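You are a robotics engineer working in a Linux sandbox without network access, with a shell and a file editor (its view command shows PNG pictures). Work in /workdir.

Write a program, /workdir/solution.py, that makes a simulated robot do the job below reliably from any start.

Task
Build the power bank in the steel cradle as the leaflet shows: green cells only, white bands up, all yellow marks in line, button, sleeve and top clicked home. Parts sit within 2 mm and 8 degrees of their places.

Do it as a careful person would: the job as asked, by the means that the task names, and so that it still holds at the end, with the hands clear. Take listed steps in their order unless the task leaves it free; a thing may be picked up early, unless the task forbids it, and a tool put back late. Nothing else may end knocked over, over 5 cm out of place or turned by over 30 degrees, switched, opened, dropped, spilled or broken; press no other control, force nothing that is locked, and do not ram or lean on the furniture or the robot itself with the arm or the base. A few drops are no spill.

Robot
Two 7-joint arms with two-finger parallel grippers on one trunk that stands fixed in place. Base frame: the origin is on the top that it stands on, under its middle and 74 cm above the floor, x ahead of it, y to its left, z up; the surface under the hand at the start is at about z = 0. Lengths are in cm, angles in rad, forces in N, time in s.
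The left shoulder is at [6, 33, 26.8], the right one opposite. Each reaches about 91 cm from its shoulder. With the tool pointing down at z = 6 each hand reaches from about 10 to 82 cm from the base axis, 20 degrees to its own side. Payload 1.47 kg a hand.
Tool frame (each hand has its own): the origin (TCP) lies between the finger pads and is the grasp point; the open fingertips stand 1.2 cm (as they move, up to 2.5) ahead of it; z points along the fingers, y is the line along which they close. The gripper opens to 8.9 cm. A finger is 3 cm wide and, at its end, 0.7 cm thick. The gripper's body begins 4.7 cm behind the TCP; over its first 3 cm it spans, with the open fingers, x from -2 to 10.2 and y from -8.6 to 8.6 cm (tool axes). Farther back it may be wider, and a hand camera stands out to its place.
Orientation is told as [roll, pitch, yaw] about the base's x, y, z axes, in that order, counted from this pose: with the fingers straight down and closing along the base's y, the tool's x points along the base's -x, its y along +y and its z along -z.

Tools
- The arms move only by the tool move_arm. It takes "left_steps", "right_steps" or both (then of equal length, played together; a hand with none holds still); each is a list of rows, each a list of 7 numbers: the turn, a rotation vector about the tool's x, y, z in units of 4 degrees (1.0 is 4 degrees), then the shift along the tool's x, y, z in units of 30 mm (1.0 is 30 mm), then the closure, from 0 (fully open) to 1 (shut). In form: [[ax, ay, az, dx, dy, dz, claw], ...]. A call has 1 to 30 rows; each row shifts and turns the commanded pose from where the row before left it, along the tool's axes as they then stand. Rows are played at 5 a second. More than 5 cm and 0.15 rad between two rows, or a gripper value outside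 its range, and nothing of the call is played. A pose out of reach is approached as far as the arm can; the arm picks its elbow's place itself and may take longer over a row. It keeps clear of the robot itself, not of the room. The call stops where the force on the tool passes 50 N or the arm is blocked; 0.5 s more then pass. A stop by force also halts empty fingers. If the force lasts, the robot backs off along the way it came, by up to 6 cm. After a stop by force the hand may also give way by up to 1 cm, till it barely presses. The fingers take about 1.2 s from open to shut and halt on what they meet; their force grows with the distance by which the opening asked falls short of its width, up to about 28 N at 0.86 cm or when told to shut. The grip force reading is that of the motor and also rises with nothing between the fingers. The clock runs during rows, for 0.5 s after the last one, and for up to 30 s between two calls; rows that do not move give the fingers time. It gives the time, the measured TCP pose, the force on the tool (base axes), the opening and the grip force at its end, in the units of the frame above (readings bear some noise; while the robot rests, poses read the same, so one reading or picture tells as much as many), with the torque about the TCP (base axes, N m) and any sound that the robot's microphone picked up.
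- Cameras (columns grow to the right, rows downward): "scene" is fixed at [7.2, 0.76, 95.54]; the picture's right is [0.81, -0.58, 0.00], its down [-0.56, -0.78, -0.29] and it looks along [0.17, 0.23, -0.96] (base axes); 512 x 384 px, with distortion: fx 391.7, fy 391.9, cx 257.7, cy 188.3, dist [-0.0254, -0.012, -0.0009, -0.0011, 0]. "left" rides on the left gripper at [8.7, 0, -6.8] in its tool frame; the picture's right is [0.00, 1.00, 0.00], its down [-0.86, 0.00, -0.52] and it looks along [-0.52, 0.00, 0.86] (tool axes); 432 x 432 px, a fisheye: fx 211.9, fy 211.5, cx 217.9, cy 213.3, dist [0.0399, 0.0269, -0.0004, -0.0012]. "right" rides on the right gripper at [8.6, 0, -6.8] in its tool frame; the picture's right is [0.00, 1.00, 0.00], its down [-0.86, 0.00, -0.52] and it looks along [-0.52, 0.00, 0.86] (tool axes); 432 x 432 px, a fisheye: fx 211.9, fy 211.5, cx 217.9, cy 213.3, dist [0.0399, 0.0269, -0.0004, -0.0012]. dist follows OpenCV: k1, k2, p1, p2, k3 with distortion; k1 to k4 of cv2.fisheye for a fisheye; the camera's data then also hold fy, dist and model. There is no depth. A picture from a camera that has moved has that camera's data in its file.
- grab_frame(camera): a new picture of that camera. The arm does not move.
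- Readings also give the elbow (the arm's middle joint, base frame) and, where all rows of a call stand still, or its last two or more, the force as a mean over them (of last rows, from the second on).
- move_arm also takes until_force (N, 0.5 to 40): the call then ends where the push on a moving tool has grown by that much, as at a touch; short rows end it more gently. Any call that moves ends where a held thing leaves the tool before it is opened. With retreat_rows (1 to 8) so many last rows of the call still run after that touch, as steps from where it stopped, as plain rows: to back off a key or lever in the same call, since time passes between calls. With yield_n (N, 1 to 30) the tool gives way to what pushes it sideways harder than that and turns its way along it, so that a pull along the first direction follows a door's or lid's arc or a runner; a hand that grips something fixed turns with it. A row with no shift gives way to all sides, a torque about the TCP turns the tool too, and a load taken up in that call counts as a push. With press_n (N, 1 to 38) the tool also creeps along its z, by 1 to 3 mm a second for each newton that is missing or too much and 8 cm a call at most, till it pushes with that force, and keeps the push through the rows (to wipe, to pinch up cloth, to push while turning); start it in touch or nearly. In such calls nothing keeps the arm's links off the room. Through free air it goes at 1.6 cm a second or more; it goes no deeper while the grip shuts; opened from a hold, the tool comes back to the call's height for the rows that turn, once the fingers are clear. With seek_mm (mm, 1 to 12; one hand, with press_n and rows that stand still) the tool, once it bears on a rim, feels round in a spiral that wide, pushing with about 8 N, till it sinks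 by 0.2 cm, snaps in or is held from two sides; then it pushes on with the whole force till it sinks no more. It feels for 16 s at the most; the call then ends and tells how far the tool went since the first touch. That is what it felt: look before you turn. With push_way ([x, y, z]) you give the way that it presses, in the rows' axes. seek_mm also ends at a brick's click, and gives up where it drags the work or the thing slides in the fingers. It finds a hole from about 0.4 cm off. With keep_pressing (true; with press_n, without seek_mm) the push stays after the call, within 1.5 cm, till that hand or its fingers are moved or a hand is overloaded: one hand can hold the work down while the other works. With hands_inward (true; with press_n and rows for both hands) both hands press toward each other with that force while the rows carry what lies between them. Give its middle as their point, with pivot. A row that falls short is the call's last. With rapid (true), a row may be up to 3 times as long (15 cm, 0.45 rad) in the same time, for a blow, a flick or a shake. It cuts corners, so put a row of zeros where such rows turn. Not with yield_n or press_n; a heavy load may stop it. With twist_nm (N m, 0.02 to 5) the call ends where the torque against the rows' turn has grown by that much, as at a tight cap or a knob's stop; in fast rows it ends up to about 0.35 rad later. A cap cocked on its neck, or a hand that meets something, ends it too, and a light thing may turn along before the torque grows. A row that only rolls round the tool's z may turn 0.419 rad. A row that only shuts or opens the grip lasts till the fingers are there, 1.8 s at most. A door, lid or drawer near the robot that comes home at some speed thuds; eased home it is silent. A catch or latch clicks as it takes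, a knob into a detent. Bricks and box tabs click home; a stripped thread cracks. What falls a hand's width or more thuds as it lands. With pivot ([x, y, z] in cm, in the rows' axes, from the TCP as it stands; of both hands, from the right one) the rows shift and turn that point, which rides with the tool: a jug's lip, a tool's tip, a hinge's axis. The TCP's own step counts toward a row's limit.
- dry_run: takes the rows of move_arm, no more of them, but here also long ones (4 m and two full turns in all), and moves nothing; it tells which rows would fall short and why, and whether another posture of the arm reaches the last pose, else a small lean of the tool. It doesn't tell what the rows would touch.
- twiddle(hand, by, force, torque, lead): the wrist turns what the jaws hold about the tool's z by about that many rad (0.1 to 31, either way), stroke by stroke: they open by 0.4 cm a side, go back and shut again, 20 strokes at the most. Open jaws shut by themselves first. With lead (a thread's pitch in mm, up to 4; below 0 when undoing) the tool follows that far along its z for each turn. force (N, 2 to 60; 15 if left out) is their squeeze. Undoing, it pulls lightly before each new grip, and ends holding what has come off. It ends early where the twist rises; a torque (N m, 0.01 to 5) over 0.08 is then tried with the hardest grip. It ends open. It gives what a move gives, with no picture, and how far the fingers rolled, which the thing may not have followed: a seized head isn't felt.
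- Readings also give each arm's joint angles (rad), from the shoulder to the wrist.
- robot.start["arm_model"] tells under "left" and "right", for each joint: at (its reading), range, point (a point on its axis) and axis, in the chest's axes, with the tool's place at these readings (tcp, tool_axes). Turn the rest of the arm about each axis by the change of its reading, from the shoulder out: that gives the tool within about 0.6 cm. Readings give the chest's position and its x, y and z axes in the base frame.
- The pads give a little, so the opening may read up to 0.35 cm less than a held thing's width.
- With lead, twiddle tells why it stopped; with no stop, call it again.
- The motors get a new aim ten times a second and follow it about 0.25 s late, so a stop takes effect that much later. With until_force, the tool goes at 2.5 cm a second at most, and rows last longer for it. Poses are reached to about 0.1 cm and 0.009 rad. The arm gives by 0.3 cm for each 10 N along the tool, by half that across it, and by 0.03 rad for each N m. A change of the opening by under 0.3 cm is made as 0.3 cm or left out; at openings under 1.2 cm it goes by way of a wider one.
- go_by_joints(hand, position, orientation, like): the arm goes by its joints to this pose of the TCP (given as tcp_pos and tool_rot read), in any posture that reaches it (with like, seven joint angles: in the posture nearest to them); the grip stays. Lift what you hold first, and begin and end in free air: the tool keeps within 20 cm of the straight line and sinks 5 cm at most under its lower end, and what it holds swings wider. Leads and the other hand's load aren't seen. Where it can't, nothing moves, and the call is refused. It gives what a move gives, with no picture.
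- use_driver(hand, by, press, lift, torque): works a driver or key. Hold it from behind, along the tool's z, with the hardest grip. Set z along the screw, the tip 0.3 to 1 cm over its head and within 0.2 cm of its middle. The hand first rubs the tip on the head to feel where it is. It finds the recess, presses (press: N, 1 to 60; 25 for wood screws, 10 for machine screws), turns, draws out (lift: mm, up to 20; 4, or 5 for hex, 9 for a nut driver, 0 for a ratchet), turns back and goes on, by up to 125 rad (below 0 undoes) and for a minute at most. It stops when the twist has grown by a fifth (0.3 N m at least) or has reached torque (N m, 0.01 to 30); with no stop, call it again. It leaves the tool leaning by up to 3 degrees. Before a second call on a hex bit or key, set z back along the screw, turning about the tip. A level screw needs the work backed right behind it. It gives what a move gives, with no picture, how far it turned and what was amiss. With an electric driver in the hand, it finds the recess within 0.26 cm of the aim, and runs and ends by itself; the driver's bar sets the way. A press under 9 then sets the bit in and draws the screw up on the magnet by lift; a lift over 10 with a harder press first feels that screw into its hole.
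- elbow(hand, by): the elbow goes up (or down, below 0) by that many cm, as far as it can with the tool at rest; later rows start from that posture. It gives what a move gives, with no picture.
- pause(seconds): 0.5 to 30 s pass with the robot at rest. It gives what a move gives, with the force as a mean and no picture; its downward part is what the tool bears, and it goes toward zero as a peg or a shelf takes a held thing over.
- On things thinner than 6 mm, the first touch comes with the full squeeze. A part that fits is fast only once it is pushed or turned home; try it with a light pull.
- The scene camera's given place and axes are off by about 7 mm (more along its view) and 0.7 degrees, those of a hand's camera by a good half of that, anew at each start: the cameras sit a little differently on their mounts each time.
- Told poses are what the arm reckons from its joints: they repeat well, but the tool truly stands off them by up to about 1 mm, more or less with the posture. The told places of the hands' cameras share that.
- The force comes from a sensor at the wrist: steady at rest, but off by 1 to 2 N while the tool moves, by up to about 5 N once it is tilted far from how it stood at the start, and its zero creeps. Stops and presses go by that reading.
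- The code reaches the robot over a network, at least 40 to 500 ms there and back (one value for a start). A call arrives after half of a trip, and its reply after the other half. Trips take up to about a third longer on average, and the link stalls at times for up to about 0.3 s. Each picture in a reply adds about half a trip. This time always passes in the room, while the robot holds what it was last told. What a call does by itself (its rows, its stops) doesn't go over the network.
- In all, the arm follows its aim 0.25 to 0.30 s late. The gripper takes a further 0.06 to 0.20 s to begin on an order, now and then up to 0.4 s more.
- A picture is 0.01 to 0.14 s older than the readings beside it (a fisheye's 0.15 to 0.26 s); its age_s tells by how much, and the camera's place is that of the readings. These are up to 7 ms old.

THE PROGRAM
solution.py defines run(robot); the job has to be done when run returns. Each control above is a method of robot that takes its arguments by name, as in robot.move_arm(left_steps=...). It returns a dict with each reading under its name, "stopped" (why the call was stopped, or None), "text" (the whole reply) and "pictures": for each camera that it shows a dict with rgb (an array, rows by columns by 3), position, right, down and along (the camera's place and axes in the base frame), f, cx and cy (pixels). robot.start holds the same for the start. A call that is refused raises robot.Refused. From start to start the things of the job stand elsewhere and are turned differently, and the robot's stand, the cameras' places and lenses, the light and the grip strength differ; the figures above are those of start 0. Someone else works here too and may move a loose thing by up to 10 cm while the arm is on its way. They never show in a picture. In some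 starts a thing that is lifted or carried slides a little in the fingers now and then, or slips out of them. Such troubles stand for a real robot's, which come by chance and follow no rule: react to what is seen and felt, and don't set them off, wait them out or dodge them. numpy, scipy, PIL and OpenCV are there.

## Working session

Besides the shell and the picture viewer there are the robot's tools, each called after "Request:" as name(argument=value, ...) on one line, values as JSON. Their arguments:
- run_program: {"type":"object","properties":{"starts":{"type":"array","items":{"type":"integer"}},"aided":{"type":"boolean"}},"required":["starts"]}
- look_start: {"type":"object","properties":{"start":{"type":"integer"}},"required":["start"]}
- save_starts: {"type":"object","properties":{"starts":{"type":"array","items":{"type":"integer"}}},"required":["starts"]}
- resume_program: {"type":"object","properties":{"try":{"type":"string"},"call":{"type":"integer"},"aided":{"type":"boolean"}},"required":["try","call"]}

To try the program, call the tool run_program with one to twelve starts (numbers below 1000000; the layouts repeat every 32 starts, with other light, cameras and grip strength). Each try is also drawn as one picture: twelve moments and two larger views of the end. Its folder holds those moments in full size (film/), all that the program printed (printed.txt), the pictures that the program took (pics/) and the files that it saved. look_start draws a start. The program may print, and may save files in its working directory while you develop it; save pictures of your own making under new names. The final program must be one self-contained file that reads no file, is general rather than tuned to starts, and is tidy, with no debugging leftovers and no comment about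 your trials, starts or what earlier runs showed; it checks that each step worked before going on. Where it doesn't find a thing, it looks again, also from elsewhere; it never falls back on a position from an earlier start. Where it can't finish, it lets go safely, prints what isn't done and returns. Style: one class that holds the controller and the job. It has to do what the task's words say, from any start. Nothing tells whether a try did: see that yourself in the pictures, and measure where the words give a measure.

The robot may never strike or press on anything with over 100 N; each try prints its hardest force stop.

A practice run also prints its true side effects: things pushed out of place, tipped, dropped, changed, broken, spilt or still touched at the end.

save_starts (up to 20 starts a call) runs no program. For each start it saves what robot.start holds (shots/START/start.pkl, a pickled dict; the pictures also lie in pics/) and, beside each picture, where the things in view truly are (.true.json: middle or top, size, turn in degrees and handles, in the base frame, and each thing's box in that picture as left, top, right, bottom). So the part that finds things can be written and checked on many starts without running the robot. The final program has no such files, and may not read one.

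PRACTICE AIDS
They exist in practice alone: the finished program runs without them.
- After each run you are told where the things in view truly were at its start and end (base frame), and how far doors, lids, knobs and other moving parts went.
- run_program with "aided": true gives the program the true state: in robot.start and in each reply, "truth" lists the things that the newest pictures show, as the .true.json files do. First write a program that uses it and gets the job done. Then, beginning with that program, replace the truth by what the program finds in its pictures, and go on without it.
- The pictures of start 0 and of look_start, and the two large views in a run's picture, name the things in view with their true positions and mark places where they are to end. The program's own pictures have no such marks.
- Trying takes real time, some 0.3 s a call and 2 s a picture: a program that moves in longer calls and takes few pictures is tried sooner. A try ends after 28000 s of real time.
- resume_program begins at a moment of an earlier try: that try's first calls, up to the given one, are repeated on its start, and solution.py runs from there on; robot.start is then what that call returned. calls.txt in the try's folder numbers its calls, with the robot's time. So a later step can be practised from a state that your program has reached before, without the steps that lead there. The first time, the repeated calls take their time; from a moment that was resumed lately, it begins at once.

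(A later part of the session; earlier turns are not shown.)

```bash
cd /workdir; sed -n 300,560p src/m4.py
```

```text
        """The height of the build so far; the cap's posts stand out above its plate."""
        return max(t.pose[2, 3] + (1.6 if t.kind is CAP else t.kind.height) for t in self.stack)

    def plan_seating(self, step, held, posture):
        """The cheapest way, from a posture, of bringing a part so held down onto its seat."""
        world = self.surroundings(held.width + 0.8, ignore=self.stack)
        hover, plans = max(self.stack_top() + 1.5, CLEAR_HEIGHT + 0.5), []
        for turn in step.turns:
            tool = self.tool_at(step, turn, step.let_go, held.in_hand)
            plan = self.plan_way(self.way_down(tool, hover - step.let_go), world, posture)
            if plan:
                plan.turn, plan.hover = turn, hover
                plans.append(plan)
        return min(plans, key=lambda plan: plan.cost, default=None)

    def plan_grip(self, thing, tool, width, pull=None):
        """A grip, given in the thing's frame, with the posture to begin it from; None if blocked."""
        goal, gape = thing.pose @ tool, width and width + 1.4
        way = self.way_down(goal, max(4.0, self.headroom(goal, gape)))
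        if pull is not None:
            way += [pose(share * pull) @ goal for share in (0.35, 0.7, 1)]
            way += self.way_down(way[-1], self.headroom(goal, gape))[-2::-1]
        plan = self.plan_way(way, self.surroundings(gape, ignore=[thing]))
        doubt = sum(np.exp(-np.sum(np.square([*(T[:3, 3] - goal[:3, 3]) / 2, *turn_between(T, goal) / 0.4])))
                    for T in self.failed_grips)
        return plan and Record(hand=self.hand, tool=tool, goal=goal, width=width, pull=pull, plan=plan,
                               room=plan.room, cost=plan.cost + 6 * doubt,
                               spin=np.eye(4), stand=np.eye(4), tries=0)

    def building_grip(self, thing, step):
        """The best grip from above by which a standing part can be both taken and seated."""
        kind, grips = thing.kind, []
        if thing.pose[2, 2] < 0.95:
            return None
        x, y, tips = kind.hold
        yaws = range(0, 360, 30) if kind.round else (90, 270) if kind is BOARD else range(0, 360, 90)
        for beside in (1.0, -1.0) if kind is BUTTON else (0.0,):  # the button sits close to the sockets
            down = pose((-beside, 0, tips + tip_ahead(kind.width)), TOOL_DOWN)
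            tools = [flat_pose(x, y, yaw) @ down for yaw in np.radians(yaws)]
            found = filter(None, (self.plan_grip(thing, tool, kind.width) for tool in tools))
            for grip in sorted(found, key=lambda grip: grip.cost)[:2 if kind.round else 4]:
                if kind.round:
                    grip.spin = flat_pose(0, 0, yaw_of(grip.tool) + np.pi * (beside >= 0))
                held = Record(width=kind.width, in_hand=inverse(grip.tool) @ grip.spin)
                seating = self.plan_seating(step, held, grip.plan.posture)
                if seating:
                    grip.room, grip.tries = min(grip.room, seating.room), 2
                    grip.worth = 3.5 - grip.cost / 4 - seating.cost / 4 - 1.5 * max(0, 1 - grip.room)
                    grips.append(grip)
        return max(grips, key=lambda grip: grip.worth, default=None)

    def with_either_hand(self, planner, *arguments):
        """The grips that a planner finds for the working hand and, short of room, for the other."""
        working, grips = self.hand, []
        for self.hand in (working, OTHER[working]):
            grip = planner(*arguments)
            if grip:
                grip.worth += 0.3 * (self.hand == working)
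                grips.append(grip)
                easy = grip.room > 0.8 and grip.cost < 9 and abs(grip.plan.posture[4]) < 1.5
                if easy and grip.stand[2, 2] > 0.3:
                    break
        self.hand = working
        return grips

    def fetch(self, step):
        """Finds a step's part and takes it up, to seat it or else to set it down in a better way."""
        thing = self.find(step.kind)
        grips = self.with_either_hand(self.building_grip, thing, step)
        if not any(grip.room > 0.3 and grip.cost < 12 for grip in grips):
            grips += self.with_either_hand(self.turning_grip, thing)
        if not any(grip.room > 0.3 and grip.cost < 12 for grip in grips):
            grips += self.with_either_hand(self.pulling_grip, thing)
        if not grips:
            self.lose(thing, 4.0)
            raise Setback(f"neither hand can get at the {thing.kind.name}")
        grip = max(grips, key=lambda grip: grip.worth)
        if grip.hand != self.hand:
            self.change_hands()
        for _ in range(4 - self.views_taken[self.hand]):
            self.look_for(np.array([self.middle(t) + t.kind.height * UP for t in self.loose + self.stack]),
                          np.array([1.0 + 3 * (t is thing) for t in self.loose + self.stack]))
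        self.failed_grips.append(grip.goal)
        if grip.pull is None:
            self.take(thing, grip)
        else:
            self.pull(thing, grip)

    def gauge_stack(self, view, step):
        """Measures the part that guides this step's part in, together with what it stands on."""
        guide = next(thing for thing in self.stack if thing.kind is step.on)
        frame, home = pose(self.middle(guide)), (self.stack[0].pose @ guide.seat)[:3, 3]
        self.refit(view, self.stack[1:] or self.stack, frame, [0.1, 0.1, 0.02, 0.002, 0.002, 0.02], home, 0.9)
        if len(self.stack) > 2:
            self.refit(view, [guide], frame, [0.03, 0.03, 0.01, 0.002, 0.002, 0.01])

    def foot_height(self):
        return (self.tool() @ self.held.in_hand)[2, 3]

    def press(self, force, **options):
        """Pushes down, giving way sideways; tells whether something clicked."""
        return "snap" in self.play(self.still(8), press_n=force, **options or {"yield_n": 1.5})["text"]

    def ease(self):
        self.play(self.still(6), press_n=1.5, yield_n=1)

    def click_home(self):
        """Pushes harder and harder till there is a click."""
        clicked = any(self.press(force) for force in (9, 15, 21, 27, 34))
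        self.ease()
        return clicked

    def lower_in(self, step, turn):
        """Lowers the held part into its place; tells whether it went in."""
        def tool_at(foot):
            return self.tool_at(step, turn, foot, self.held.in_hand)

        self.line(tool_at(self.foot_height()))
        drop = step.kind is CELL
        self.feel_down(tool_at(step.let_go - (0 if drop else 0.7)), 0.15)
        for options in ({}, {"seek_mm": 3}):
            if self.foot_height() > step.let_go + 0.25:
                self.press(8, **options)
                self.ease()
                self.check_hold()
        return self.foot_height() < step.let_go + 0.3

    def install(self, step):
        """Brings the held part to its place, lets it go there and checks it."""
        plan = self.plan_seating(step, self.held, self.joints())
        if plan is None:
            raise Setback(f"the {step.kind.name} cannot be brought to its place as it is held")
        self.go(plan)
        for foot in (plan.hover, step.rim + 0.5):
            self.line(self.tool_at(step, plan.turn, self.foot_height(), self.held.in_hand))
            self.feel_down(self.tool_at(step, plan.turn, foot, self.held.in_hand))
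            view = self.look()
            self.check_hold()
            self.gauge_held(view, 0.9)
            self.gauge_stack(view, step)
        self.clicks = 0
        if not self.lower_in(step, plan.turn) and not self.clicks:
            self.rise(plan.hover - self.foot_height())
            raise Setback(f"the {step.kind.name} did not go in")
        if step.click and not step.fingertips and not self.clicks and not self.click_home():
            self.rise(plan.hover - self.foot_height())
            raise Setback(f"the {step.kind.name} did not click")
        seat = self.seat_of(step) @ flat_pose(0, 0, plan.turn)
        self.set_fingers(self.held.width + 0.8)
        self.held = None
        self.stack.append(Record(kind=step.kind, pose=seat, seat=step.seat, sightings=[]))
        self.rise(4.0)

    def push_home(self, step):
        """Pushes the topmost part home with both fingertips on its rim."""
        self.set_fingers(step.fingertips)
        seat = self.stack[-1].pose
        quarters = np.round(yaw_of(inverse(seat) @ self.tool() @ pose(turn=TOOL_DOWN)) / (np.pi / 2))
        height = step.kind.height + tip_ahead(step.fingertips)
        rim = seat @ flat_pose(0, 0, quarters * np.pi / 2, height) @ pose(turn=TOOL_DOWN)
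        self.line(pose(1.5 * UP) @ rim)
        self.feel_down(pose(-0.5 * UP) @ rim, 0.15)
        clicked = self.clicks or self.click_home()
        proud = self.tool()[2, 3] - rim[2, 3]
        self.rise(4.0)
        if not clicked or abs(proud) > 0.25:
            self.strikes += 1
            raise Setback(f"the {step.kind.name} has not clicked home")

    def shows_seated(self, view, step):
        """Whether a view shows the topmost part in its place."""
        thing = self.stack[-1]
        self.gauge_stack(view, step)
        spread = [0.1, 0.1, 0.02, 0.002, 0.002, 1e-4 if thing.kind.round else 0.03]
        seen = self.refit(view, [thing], pose(self.middle(thing)), spread)
        return seen and self.filled(view, thing, self.others(thing))[1] > 0.4

    def finish(self, step):
        """Pushes the topmost part home if need be, and checks in pictures that it is in place."""
        if step.fingertips and not self.clicks:
            self.push_home(step)
        self.set_fingers(7.0)
        thing = self.stack[-1]
        self.look()
        for _ in range(3):
            if self.shows_seated(self.last_view[self.hand], step):
                return
            self.look_for(apply(thing.pose, [(0, 0, thing.kind.height + 0.1)]), np.ones(1))
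        self.tumbled.add(thing.kind.name)
        self.lose(self.stack.pop())
        raise Setback(f"the {step.kind.name} is not seen in its place")

    def carry_out(self, step):
        """Does one step of the leaflet, going about it anew after each setback."""
        done, self.failed_grips, self.strikes = len(self.stack), [], 0
        for arm in self.arms.values():
            arm.shunned = []
        for _ in range(40):
            try:
                self.check_hold()
                self.rise()
                if len(self.stack) > done:
                    return self.finish(step)
                if not self.held:
                    self.fetch(step)
                elif self.held.tries:
                    self.held.tries -= 1
                    self.install(step)
                else:
                    self.put_down(step)
            except (Setback, self.robot.Refused) as setback:
                print(f"Setback: {setback}.")
            if self.strikes > 3:
                break
        raise Setback(f"the {step.kind.name} could not be put in")

    def get_ready(self):
        """Finds the cradle and sends the arm that is farther from it to its rest."""
        self.find_cradle()
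        cradle = self.stack[0].pose[:3, 3]
        self.hand = max(self.arms, key=lambda hand: np.linalg.norm(self.arms[hand].foot - cradle))
        self.arms[self.hand].rest = self.plan_rest()
        self.change_hands()
        self.arms[self.hand].rest = self.plan_rest()

    def withdraw(self, step):
        """Sets down whatever is still held and takes the hand away from the bench."""
        mishaps = suppress(Setback, self.robot.Refused)
        with mishaps:
            if self.held:
                self.put_down(step)
        with mishaps:
            if self.held:
                self.feel_down(pose(-self.tool()[2, 3] * UP) @ self.tool())
                self.set_fingers(self.held.width + 1.4)
                self.held = None
        with mishaps:
            self.rise()
            if self.arms[self.hand].rest is not None:
                self.change_hands()

    def build(self):
        """Does the whole job, or as much of it as it can, and tells what is left."""
        left = list(STEPS)
        try:
            self.get_ready()
            while left:
                self.carry_out(left[0])
                left.pop(0)
            print("The power bank is built.")
        except (Setback, self.robot.Refused) as setback:
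            print(f"Gave up: {setback}. Not done: {', '.join(step.kind.name for step in left)}.")
        finally:
            self.withdraw(left[0] if left else None)
```

```bash
cd /workdir; cat src/m5.py; cat final.py dev.py t_drop.py dr.py
```

```text
    # ------------------------------------------------------------------ moving a part elsewhere

    def free_spots(self, thing):
        """Places on the table that are seen to be free and are easy to reach, best first."""
        room = self.box_gaps(self.patches + UP, self.surroundings(0, ignore=[thing]))
        reaches = [np.linalg.norm(self.patches - arm.foot, axis=1) for arm in self.arms.values()]
        own = np.linalg.norm(self.patches - self.arms[self.hand].foot, axis=1)
        x, y, _ = apply(inverse(self.stack[0].pose), self.patches).T
        worth = (np.minimum(room, 8) - 0.4 * np.maximum(32 - np.min(reaches, axis=0), 0)
                 - 0.3 * np.maximum(own - 62, 0) - 0.3 * np.maximum(-14 - x, 0) - 0.3 * np.maximum(y - 6, 0)
                 - 0.08 * np.linalg.norm(self.patches - self.middle(thing), axis=1) - 5 * self.unseen)
        worth[(room < 4) | (y < -28) | (y > 12) | (x > 15)] = -np.inf
        spots = []
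        while len(spots) < 12 and np.isfinite(worth.max()):
            spots.append(self.patches[worth.argmax()])
            worth[np.linalg.norm(self.patches - spots[-1], axis=1) < 5] = -np.inf
        return spots

    def drop_height(self, tool, width):
        """How far above the table a part is to be let go for the gripper's body to stay clear."""
        body = self.hand_spheres(width + 1.4)[0]
        return max(0.0, 0.7 - (apply(tool, body[:, :3])[:, 2] - body[:, 3]).min())

    def putting_plans(self, thing, held, posture):
        """Ways down to free spots for a part so held, best first; held.stand is how it is to stand."""
        world = self.surroundings(held.width + 1.4, ignore=[thing])
        for spot in self.free_spots(thing):
            plans = []
            for yaw in np.arange(12) * np.pi / 6:
                part = self.resting(held.kind, flat_pose(0, 0, yaw) @ held.stand, spot)
                tool = part @ inverse(held.in_hand)
                tool = pose(self.drop_height(tool, held.width) * UP) @ tool
                height = max(self.headroom(tool, held.width, self.load_of(held)),
                             self.headroom(tool, held.width + 1.4))
                plan = self.plan_way(self.way_down(tool, height), world, posture)
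                if plan and plan.room > 0.5:
                    plan.tool = tool
                    plans.append(plan)
            yield from sorted(plans, key=lambda plan: plan.cost)[:2 if held.stand[2, 2] > 0.3 else 8]

    def prospect(self, thing, step):
        """The room, up to 1 cm, for the grip that a part would need next; -1 if there is none."""
        if thing.pose[2, 2] > 0.95:
            grips = self.with_either_hand(self.building_grip, thing, step)
        elif thing.pose[2, 2] > 0.3:  # let go, it tips over onto its foot
            return 1
        else:
            grips = filter(None, (self.plan_grip(thing, option.tool, option.width)
                                  for option in self.leaning_grips(thing)[:12] if option.turn))
        return max((min(grip.room, 1) for grip in grips), default=-1)

    def put_down(self, step):
        """Sets the held part down on a free spot from which it can be built in, if there is one."""
        held, plans = self.held, []
        for plan in self.putting_plans(held, held, self.joints()):
            self.held = None
            plans.append((self.prospect(Record(kind=held.kind, pose=plan.tool @ held.in_hand), step), plan))
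            self.held = held
            if plans[-1][0] == 1:
                break
        if not plans:
            lean = (held.stand @ inverse(held.in_hand))[2, 0]
            ease = held.in_hand[1, :3] * -0.08 * np.sign(lean)
            held.stand = held.stand @ pose(turn=ease)
            raise Setback(f"there is no free spot for the {held.kind.name}")
        plan = max(plans, key=lambda entry: entry[0])[1]
        self.go(plan)
        self.feel_down(pose(1.2 * UP) @ plan.tool, 0.8)
        self.feel_down(pose(-0.5 * UP) @ plan.tool, 0.15)
        held.pose, held.sightings, self.held = self.tool() @ held.in_hand, [], None
        self.set_fingers(held.width + 1.4)
        self.call("pause", seconds=1.0)
        self.rise()
        self.tumbled.add(held.kind.name)
        self.lose(held, 4.0)
        self.look()

    def level_closings(self, thing):
        """Level directions along which the fingers could close on a part.

        Each comes with the part's width there, the point to aim at and how low the tips may go.
        """
        kind, (x, y, z) = thing.kind, thing.pose[:3, :3].T
        aim = apply(thing.pose, np.add(kind.hold, 0.5 * UP) if z[2] > 0.95 else kind.middle)
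        if kind.round and abs(z[2]) > 0.7:
            ways = [(spin(z, angle) @ x, kind.width, aim, 0) for angle in np.arange(12) * np.pi / 12]
        elif kind.round:
            ways = [(np.cross(z, UP) / np.linalg.norm(z[:2]), kind.width, aim, 0), (z, kind.height, aim, 0)]
        elif kind is BOARD and z[2] > 0.95:  # across the sockets, a finger has to stay above the switch
            ways = [(x, kind.width, aim, 0), (y, 1.5, aim + 0.4 * UP, 0.95)]
        elif kind is BOARD:
            ways = [(x, 3.8, aim, 0), (y, 3.8, aim, 0)]
        else:
            ways = [(x, kind.width, aim, 0), (y, kind.width, aim, 0), (z, kind.height, aim, 0)]
        return [(side * way, *rest) for way, *rest in ways for side in (1, -1) if abs(way[2]) < 0.3]

    @staticmethod
    def righting_turns(thing, closing):
        """Turns about a closing direction after which a part, let go, ends up nearer to upright."""
        kind, up = thing.kind, thing.pose[:3, 2]
        if up[2] > 0.95 or abs(closing @ up) > 0.5:
            return {0.0}
        needed = np.arctan2(np.cross(up, UP) @ closing, up[2])
        slender = kind.height / kind.width
        most = (2.09, 1.92) if slender < 0.6 else (np.pi / 2, 1.1) if slender < 1.4 else (np.pi / 2,)
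        ways = (1, -1) if up[2] < -0.95 else (np.sign(needed),)
        return {0.0, *(way * min(abs(needed), turn) for turn in most for way in ways)}

    def leaning_grips(self, thing):
        """Grips that lean this way or that, each with a turn toward upright, best first."""
        grips, feet = [], [arm.foot[:2] for arm in self.arms.values()]
        for closing, width, aim, floor in self.level_closings(thing):
            down = np.cross(closing, np.cross(closing, UP)) / np.linalg.norm(closing[:2])
            straight = pose(aim, np.column_stack([np.cross(closing, down), closing, down]))
            shifts = (0, 1.4, -1.4) if abs(thing.pose[2, 2]) > 0.95 and width > 3.5 else (0,)
            pads = list(itertools.product((-1.5, 1.5), (-1 - width / 2, 1 + width / 2), [0.4]))
            for turn, lean, shift in itertools.product(self.righting_turns(thing, closing), LEANS, shifts):
                stand, found = pose(turn=closing * turn) @ pose(turn=thing.pose[:3, :3]), []
                handy = (4 * abs(turn) - 0.4 * abs(shift) - floor
                         - max(0, -lean, -lean - turn) - 0.5 * max(0, lean, lean + turn))
                for beside in (0, 0.5, -0.5, 0.9, -0.9, 1.2, -1.2) if -0.9 < lean + turn < 1.33 else ():
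                    tool = straight @ pose((shift, 0, 0), (0, lean, 0)) @ pose((beside, 0, 0))
                    put = self.resting(thing.kind, stand, (0, 0, 0)) @ inverse(thing.pose) @ tool
                    depth = min(0.8, *((T[2, 3] - 1.5 * abs(T[2, 0]) - 0.12 - floor) / -T[2, 2]
                                       for T in (tool, put)))
                    apart = np.linalg.norm(apply(tool, pads)[:, None, :2] - feet, axis=2).min()
                    if depth > 0.1:
                        found.append((handy - 0.6 * beside ** 2 - 1.5 * max(0, 9.5 - apart), depth, tool))
                if found:
                    worth, deepest, tool = max(found, key=lambda way: way[0] + 3 * min(way[1], 0.5))
                    for depth in {deepest, min(deepest, 0.2)}:
                        grip = inverse(thing.pose) @ tool @ pose((0, 0, depth - tip_ahead(width)))
                        grips.append(Record(worth=worth + 3 * min(depth, 0.5), tool=grip,
                                            width=width, stand=stand, turn=turn))
        return sorted(grips, key=lambda grip: -grip.worth)

    def turning_grip(self, thing):
        """The best grip by which this hand can move a part to a free spot, nearer to upright."""
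        grips, can_put = [], {}
        for option in self.leaning_grips(thing):
            if sum(grip.worth > option.worth - 0.2 for grip in grips) > 3:
                break
            put = self.resting(thing.kind, option.stand, (0, 0, 0)) @ option.tool
            way = round(put[2, 0], 1), round(put[2, 3] * 2)
            drop = self.drop_height(put, option.width)
            clear = drop <= (1.4 if abs(option.turn) > 1.8 else 0) and can_put.get(way, True)
            grip = clear and self.plan_grip(thing, option.tool, option.width)
            if not grip:
                continue
            grip.kind, grip.in_hand, grip.stand = thing.kind, inverse(option.tool), option.stand
            grip.worth = option.worth - drop - grip.cost / 4 - 1.5 * max(0, 1 - grip.room)
            if way not in can_put:
                can_put[way] = any(self.putting_plans(thing, grip, grip.plan.posture))
            if can_put[way]:
                grips.append(grip)
        return max(grips, key=lambda grip: grip.worth, default=None)

    def pulling_grip(self, thing):
        """The best way for the shut fingertips to draw a low part out of a tight spot."""
        points = apply(thing.pose, thing.kind.hull)
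        top, middle = points[:, 2].max(), self.middle(thing)
        if top > 2:
            return None
        ways = spin(UP, np.arange(16) * np.pi / 8)[:, :, 0]
        paths = middle + ways[:, None] * np.linspace(0, 5, 6)[:, None]
        gaps = self.box_gaps(paths, self.surroundings(0, ignore=[thing]))
        for arm in self.arms.values():
            gaps = np.minimum(gaps, np.linalg.norm(paths - arm.foot, axis=2) - 7)
        radius = np.linalg.norm(points - middle, axis=1).max()
        free = (gaps[:, 1:].min(1) > np.minimum(radius + 0.3, gaps[:, 0])) & (gaps[:, -1] > gaps[:, 0] + 1)
        free &= apply(inverse(self.stack[0].pose), paths[:, -1])[:, 1] > -32  # short of the table's edge
        face, grips = points[points[:, 2] > top - 0.05], []
        slants = [((0, lean, 0), (1.4 * np.sign(lean), 0)) for lean in np.radians((-35, -15, 15, 35, 55))]
        slants += [((lean, 0, 0), (0, -0.6 * np.sign(lean))) for lean in np.radians((-45, -30, 30, 45))]
        for i in sorted(np.flatnonzero(free), key=lambda i: -gaps[i, -1]):
            spot = face.mean(0) + ways[i] * max(0, 0.3 * np.ptp(face @ ways[i]) - 0.4)
            for yaw, (turn, edge) in itertools.product(np.arange(12) * np.pi / 6, slants):
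                tool = pose(spot) @ flat_pose(0, 0, yaw) @ pose(turn=TOOL_DOWN) @ pose(turn=turn)
                tool = inverse(thing.pose) @ tool @ pose((*edge, -tip_ahead(0)))
                grip = self.plan_grip(thing, tool, 0, 5 * ways[i])
                if grip:
                    grip.worth = -1.5 + 0.2 * gaps[i, -1] - grip.cost / 4 - 1.5 * max(0, 1 - grip.room)
                    grips.append(grip)
            if sum(grip.room > 0.5 for grip in grips) > 5:
                break
        return max(grips, key=lambda grip: grip.worth, default=None)

    def pull(self, thing, grip):
        """Draws a part over the table, pressing lightly on its top, and looks where it has gone."""
        goal = self.approach(thing, grip, 0)
        self.feel_down(pose(-0.8 * UP) @ goal, 0.15)
        rows = self.still(4) + self.rows(pose(grip.pull) @ self.tool(), 0.4)
        self.play(rows, press_n=8, push_way=(-self.tool()[2, :3]).tolist())
        self.rise()
        self.lose(thing, 6.0)
        self.set_fingers(7.0)
        self.look()


def run(robot):
    PowerBankBuilder(robot).build()


NAMES={'steel cradle':'cradle','black cell shell':'shell','green cell':'cell','white contact cap':'cap','blue charge board':'board','orange button':'button','teal sleeve':'sleeve','black top cap':'top'}
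class Dev(PowerBankBuilder):
    def __init__(self,robot):
        super().__init__(robot); self.log=[]; self.dumps=[]; self.truth=robot.start.get('truth',[]); self.ncall=0; self.npic=0
    def loc(self,p): return apply(inverse(self.stack[0].pose),p) if self.stack else np.array(p)
    def say(self,*a): print('[%d t%.0f p%d]'%(self.ncall,self.state['t'],self.npic),*a)
    def call(self,control,**a):
        try: r=super().call(control,**a)
        except self.robot.Refused as e:
            self.log.append((control,a,None)); self.say('REFUSED',control,e,self.joints(),np.array(a.get('like',[]))); raise
        self.ncall+=1; self.log.append((control,a,r))
        if control=='grab_frame': self.truth=r.get('truth',[]); self.npic+=1
        ex=[l.split('; the commanded')[0][:170] for l in r['text'].split('\n') if not l.startswith(('left_','right_','t:','chest','left joints','truth','picture','head pan'))]
        ex=[e for e in ex if e and not e.startswith(('paused','forces'))]
        if control!='grab_frame' and (r.get('stopped') or 'heard' in r['text'] or 'press_n' in a):
            self.say('   ',control,{k:v for k,v in a.items() if k in('press_n','seek_mm')} or '','tcp',self.loc(self.tool()[:3,3]),'foot %.2f'%self.foot_height() if self.held else '','F',self.reading('ft_force'),'op',self.opening(),[e.replace('the force on the tool changed by as much as was asked','touch') for e in ex])
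        return r
    def err(self,thing):
        c=[t for t in self.truth if NAMES.get(t['name'])==thing.kind.name]
        if not c: return ''
        m=apply(thing.pose,[0,0,c[0]['size'][2]/2] if c[0]['tilt']<30 else thing.kind.middle); t=min(c,key=lambda t:np.linalg.norm(m-t['centre']))
        dy=np.degrees(wrap(yaw_of(thing.pose)-np.radians(t['yaw'])))
        if thing.kind.round: dy=0
        if thing.kind is SLEEVE: dy=(dy+45)%90-45
        return '%s err %s %.1f tilt %.0f/%d'%(thing.kind.name,self.loc(m)-self.loc(t['centre']),dy,np.degrees(np.arccos(np.clip(thing.pose[2,2],-1,1))),t['tilt'])
    def look_for(self,*a):
        t0=time.process_time(); r=super().look_for(*a)
        self.say('look_for',len(a[0]),r,self.loc(self.tool()[:3,3]),'lack',[k.name for k in self.lacking()],'n',len(self.loose),'cpu %.1f'%(time.process_time()-t0)); return r
    def lose(self,thing,*a): self.say('LOSE',thing.kind.name,self.loc(self.middle(thing)),len(thing.sightings),self.err(thing)); super().lose(thing,*a)
    def take(self,thing,grip):
        self.say('== take',self.hand,self.err(thing),self.loc(self.middle(thing)),'cost %.1f room %.1f tries %d'%(grip.cost,grip.room,grip.tries)); super().take(thing,grip)
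    def pull(self,thing,grip):
        self.say('== pull',self.hand,self.err(thing),self.loc(self.middle(thing)),'cost %.1f room %.1f'%(grip.cost,grip.room),grip.pull); super().pull(thing,grip)
        self.say('  pulled',[(self.loc(t['centre']),t['tilt']) for t in self.truth if NAMES.get(t['name'])==thing.kind.name])
    def gauge_held(self,view,spread):
        b=self.held.in_hand.copy(); r=super().gauge_held(view,spread); self.held.pose=self.tool()@self.held.in_hand
        self.say('  held s%.2f'%r,self.held.in_hand[:3,3]-b[:3,3],np.degrees(b[:3,:3]@turn_between(b,self.held.in_hand)),self.err(self.held)); return r
    def gauge_stack(self,view,step):
        self.dumps.append(dict(n=self.npic,hand=view.hand,mount=self.mounts[view.hand].copy(),step=[s is step for s in STEPS].index(True),stack=[(t.kind.name,t.pose.copy(),t.seat) for t in self.stack],others=[(t.kind.name,t.pose.copy()) for t in self.others(*self.stack)],robot=view.robot))
        b=self.seat_of(step); super().gauge_stack(view,step); g=next(t for t in self.stack if t.kind is step.on)
        self.say('  stack',self.loc(self.seat_of(step)[:3,3])[:2],'moved',(self.loc(self.seat_of(step)[:3,3])-self.loc(b[:3,3]))[:2],self.err(g))
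    def shows_seated(self,view,step):
        t=self.stack[-1]; r=super().shows_seated(view,step); o=self.others(t)
        s=self.fit(view,[t],pose(self.middle(t)),[0.05,0.05,0.3,0.05,0.05,1e-4],o)
        self.say('  DONE',r,self.err(t),'sup %.2f'%s.support if s else None,s and s.change,'fill %.2f %.2f'%self.filled(view,t,o)); return r
    def change_hands(self): super().change_hands(); self.say('HAND',self.hand)
    def turning_grip(self,thing):
        t0=time.process_time(); g=super().turning_grip(thing)
        if g:
            T=thing.pose@g.tool; P=g.stand@g.tool
            self.say('  turning',self.hand,self.err(thing),'lean %.0f -> %.0f'%(np.degrees(np.arcsin(T[2,0])),np.degrees(np.arcsin(P[2,0]))),'w',g.width,'worth %.1f room %.1f q5 %.1f'%(g.worth,g.room,g.plan.posture[4]),'cpu %.1f'%(time.process_time()-t0))
        else: self.say('  turning NONE',self.hand,self.err(thing),self.loc(self.middle(thing)),'cpu %.1f'%(time.process_time()-t0))
        return g
    def put_down(self,step):
        k=self.held.kind; super().put_down(step); self.say('  put down',self.loc(self.tool()[:3,3]),[(self.loc(t['centre']),t['tilt']) for t in self.truth if NAMES.get(t['name'])==k.name])
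    def route(self,a,b,w):
        t0=time.process_time(); p=super().route(a,b,w)
        if p is None or len(p)>2:
            T=self.tools_at(np.vstack([np.linspace(x,y,10) for x,y in zip(p,p[1:])])) if p else None
            self.say('  route',p and len(p),'zmax %.0f lean %.0f'%(T[:,2,3].max(),np.degrees(np.arccos(np.clip(-T[:,2,2],-1,1))).max()) if p else '','cpu %.1f'%(time.process_time()-t0))
        return p


def run(robot):
    global time
    import pickle,time,traceback
    np.set_printoptions(precision=2,suppress=True,linewidth=200)
    import sys; out=sys.stdout; sys.stdout=open('dev.txt','w',buffering=1)
    j=Dev(robot)
    try: j.build()
    except Exception: print(traceback.format_exc())
    j.say('END',len(j.stack),'cpu %.0f'%time.process_time(),'MB',__import__('resource').getrusage(0).ru_maxrss//1024,'mount',j.mounts['left'][:3,3])
    pickle.dump(j.dumps,open('dumps.pkl','wb')); pickle.dump((robot.start,j.log),open('log.pkl','wb')); sys.stdout.close(); sys.stdout=out
    print('stack',len(j.stack),'setbacks',open('dev.txt').read().count('Setback:'))

class Done(Exception): pass
class Drop(Dev):
    def __init__(s,robot):
        super().__init__(robot); s.n={}; s.drops=[]
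        s.rng=np.random.default_rng(int(robot.start['pictures']['left']['rgb'].sum()))
        s.first=int(s.rng.choice([0,1,3,5,5,6,6,7,7,8,9]))
    def install(s,step):
        k=[x is step for x in STEPS].index(True); s.n[k]=s.n.get(k,0)+1
        if k<s.first or s.n[k]>2 or (step.kind is CELL and s.n[k]>1): return super().install(step)
        plan=s.plan_seating(step,s.held,s.joints()); came=s.tool()[:3,3]; s.go(plan)
        s.feel_down(s.tool_at(step,plan.turn,plan.hover,s.held.in_hand))
        way=(came-s.tool()[:3,3])*(1,1,0); way/=np.linalg.norm(way)
        r=s.rng.choice([0,s.rng.uniform(.2,1.2),s.rng.uniform(1.2,5)],p=[.3,.35,.35])
        s.line(pose(r*way+s.rng.uniform(0,1)*UP*(r>0))@s.tool()); s.check_hold()
        held=s.held; held.pose=s.tool()@held.in_hand; s.set_fingers(held.width+1.4); s.call('pause',seconds=2.0)
        held.sightings,s.held=[],None; s.tumbled.add(held.kind.name); s.lose(held); s.set_fingers(6.0); s.rise(3.0); pics=[]; seen=[]
        for i in range(4):
            if i: s.look_for(s.middle(held)*(1,1,0)+np.array([(x,y,z) for x in(-4,0,4) for y in(-4,0,4) for z in(2,s.stack_top()+.5)]),np.ones(18))
            else: s.look()
            pics.append(s.npic); seen+=[t for t in s.truth if NAMES.get(t['name'])==held.kind.name]
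        known=[s.middle(t) for t in s.stack+[t for t in s.loose if len(t.sightings)>4] if t.kind is held.kind]
        seen=[t for t in seen if all(np.linalg.norm(t['centre']-p)>.6 for p in known)]
        t=min(seen,key=lambda t:np.linalg.norm(t['centre'][:2]-held.pose[:2,3]),default=None)
        seat=s.seat_of(step)
        s.drops.append(dict(k=k,pics=pics,truth=t,fell=held.pose,mount=s.mounts[s.hand].copy(),stack=[(x.kind.name,x.pose.copy(),x.seat) for x in s.stack],others=[(x.kind.name,x.pose.copy()) for x in s.others(*s.stack)]))
        pickle=__import__('pickle'); pickle.dump(s.drops,open('drops.pkl','wb'))
        s.say('DROP',k,held.kind.name,'r %.1f'%r,t and (s.loc(t['centre'])-s.loc(seat[:3,3])*(1,1,0),t['tilt'],round(wrap(np.radians(t['yaw'])-yaw_of(seat))*57.3),t.get('foot_top_z')),'found',any(x.kind is held.kind and t and np.linalg.norm(s.middle(x)-t['centre'])<.6 for x in s.loose))
        if t and np.linalg.norm(t['centre'][:2]-seat[:2,3])<.3 and t['tilt']<3 and t['foot_top_z'][0]<step.let_go+.15:
            s.stack.append(Record(kind=step.kind,pose=seat,seat=step.seat,sightings=[])); s.clicks=0; s.say('SEATED')
            if step.fingertips: s.go(plan)
        elif t and not any(x.kind is held.kind and np.linalg.norm(s.middle(x)-t['centre'])<.6 for x in s.loose): raise Done
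    def withdraw(s,step): pass
    def find(s,kind):
        if s.strikes: raise Done
        return super().find(kind)
Dev=Drop
import rp,pickle,glob,numpy as np,cv2
m=rp.module(); globals().update({k:v for k,v in vars(m).items() if not k.startswith('__')})
KN={k.name:k for k in PARTS+[CRADLE,BENCH,LEAFLET]}
def extract():
    """small case files: state+picture per view"""
    import os; os.makedirs('cases',exist_ok=True)
    for run in sorted(glob.glob('runs/0*/log.pkl')):
        d=run[:-8]; name=d[5:].replace('_start','_')
        if int(name[:3])<28 or glob.glob(f'cases/{name}_*'): continue
        drops=pickle.load(open(d+'/drops.pkl','rb')) if os.path.exists(d+'/drops.pkl') else []
        L=open(d+'/dev.txt').read().split('\n'); dumps=pickle.load(open(d+'/dumps.pkl','rb')); extra=[]
        for i,l in enumerate(L):
            if 'slipped' in l and not drops and any('is to be seen' in x for x in L[i:]) and not any('slipped' in x for x in L[i+1:]):
                extra.append((int(L[i-1].split(' p')[1].split(']')[0]),l.split()[2]))
        if not drops and not extra: continue
        start,log=pickle.load(open(run,'rb')); st=dict(start); pics=[]
        for c,a,r in log:
            if r is None: continue
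            st.update(r)
            if c=='grab_frame': pics.append(({k:v for k,v in st.items() if k not in('pictures','text')},a['camera'],r['pictures'][a['camera']]))
        for p,k in extra:
            ps=list(range(p+1,min(p+9,len(pics)+1))); seen=[t for q in ps for t in pics[q-1][0]['truth'] if m.NAMES.get(t['name'])==k]
            du=dumps[-1] if dumps else None
            T=[t for q in pics for t in q[0]['truth'] if t['name']=='steel cradle'][0]; C=flat_pose(*T['centre'][:2],np.radians(T['yaw']))
            mount=du['mount'] if du else pose([float(x) for x in L[-2].split('[')[-1].strip(']').split()])
            drops.append(dict(k=0 if k=='shell' else 9,pics=ps,truth=seen[0] if seen else None,fell=C,mount=mount,stack=du['stack'] if du else [('cradle',C,np.eye(4))],others=[o for o in du['others'] if o[0]!=k] if du else [('bench',C)]))
        for x in drops:
            x['views']=[pics[p-1] for p in x['pics']]; x['start']={k:v for k,v in start.items() if k!='pictures'}
            pickle.dump(x,open(f"cases/{name}_{x['pics'][-1]}.pkl",'wb'))
def case(f):
    x=pickle.load(open(f,'rb')); j=m.Dev(rp.Fake(x['start'],[],0)); j.say=lambda *a:None
    j.stack=[Record(kind=KN[k],pose=T,seat=s,sightings=[]) for k,T,s in x['stack']]; kind=STEPS[x['k']].kind; t=x['truth']
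    O=[Record(kind=KN[k],pose=T,sightings=[1,1],misses=0) for k,T in x['others']]
    j.fixtures=[o for o in O if o.kind in (BENCH,LEAFLET)]
    j.loose=[o for o in O if o.kind not in (BENCH,LEAFLET) and not(t and o.kind is kind and np.linalg.norm(j.middle(o)-t['centre'])<1.5)]
    views=[]
    for st,h,pic in x['views']:
        j.state.update(st); j.hand=h; j.mounts[h]=x['mount']; v=j.view_of(pic,h); j.read_colours(v); views.append(v)
    return j,views,STEPS[x['k']],t
if __name__=='__main__':
    extract(); ims=[]
    for f in sorted(glob.glob('cases/*')):
        j,views,step,t=case(f); print(f,step.kind.name,t and (j.loc(t['centre']),t['tilt']))
        if t and any(s in f for s in ('3008_90','3033_83','3034_258','3036_63','3037_115','3062','3047','3035_103')):
            c=np.array(t['centre']); vs=sorted(views,key=lambda v:np.linalg.norm(j.camera(v)[:3,3]-c)+99*(not j.in_sight(v,c[None],[])[0]))[:3]
            for v in vs: ims.append(rp.label(rp.crop(v.rgb,j.project(v,c[None]),half=1500/np.linalg.norm(j.camera(v)[:3,3]-c),size=220,dots=False),f[10:-4]))
    rp.sheet(ims,6)
```

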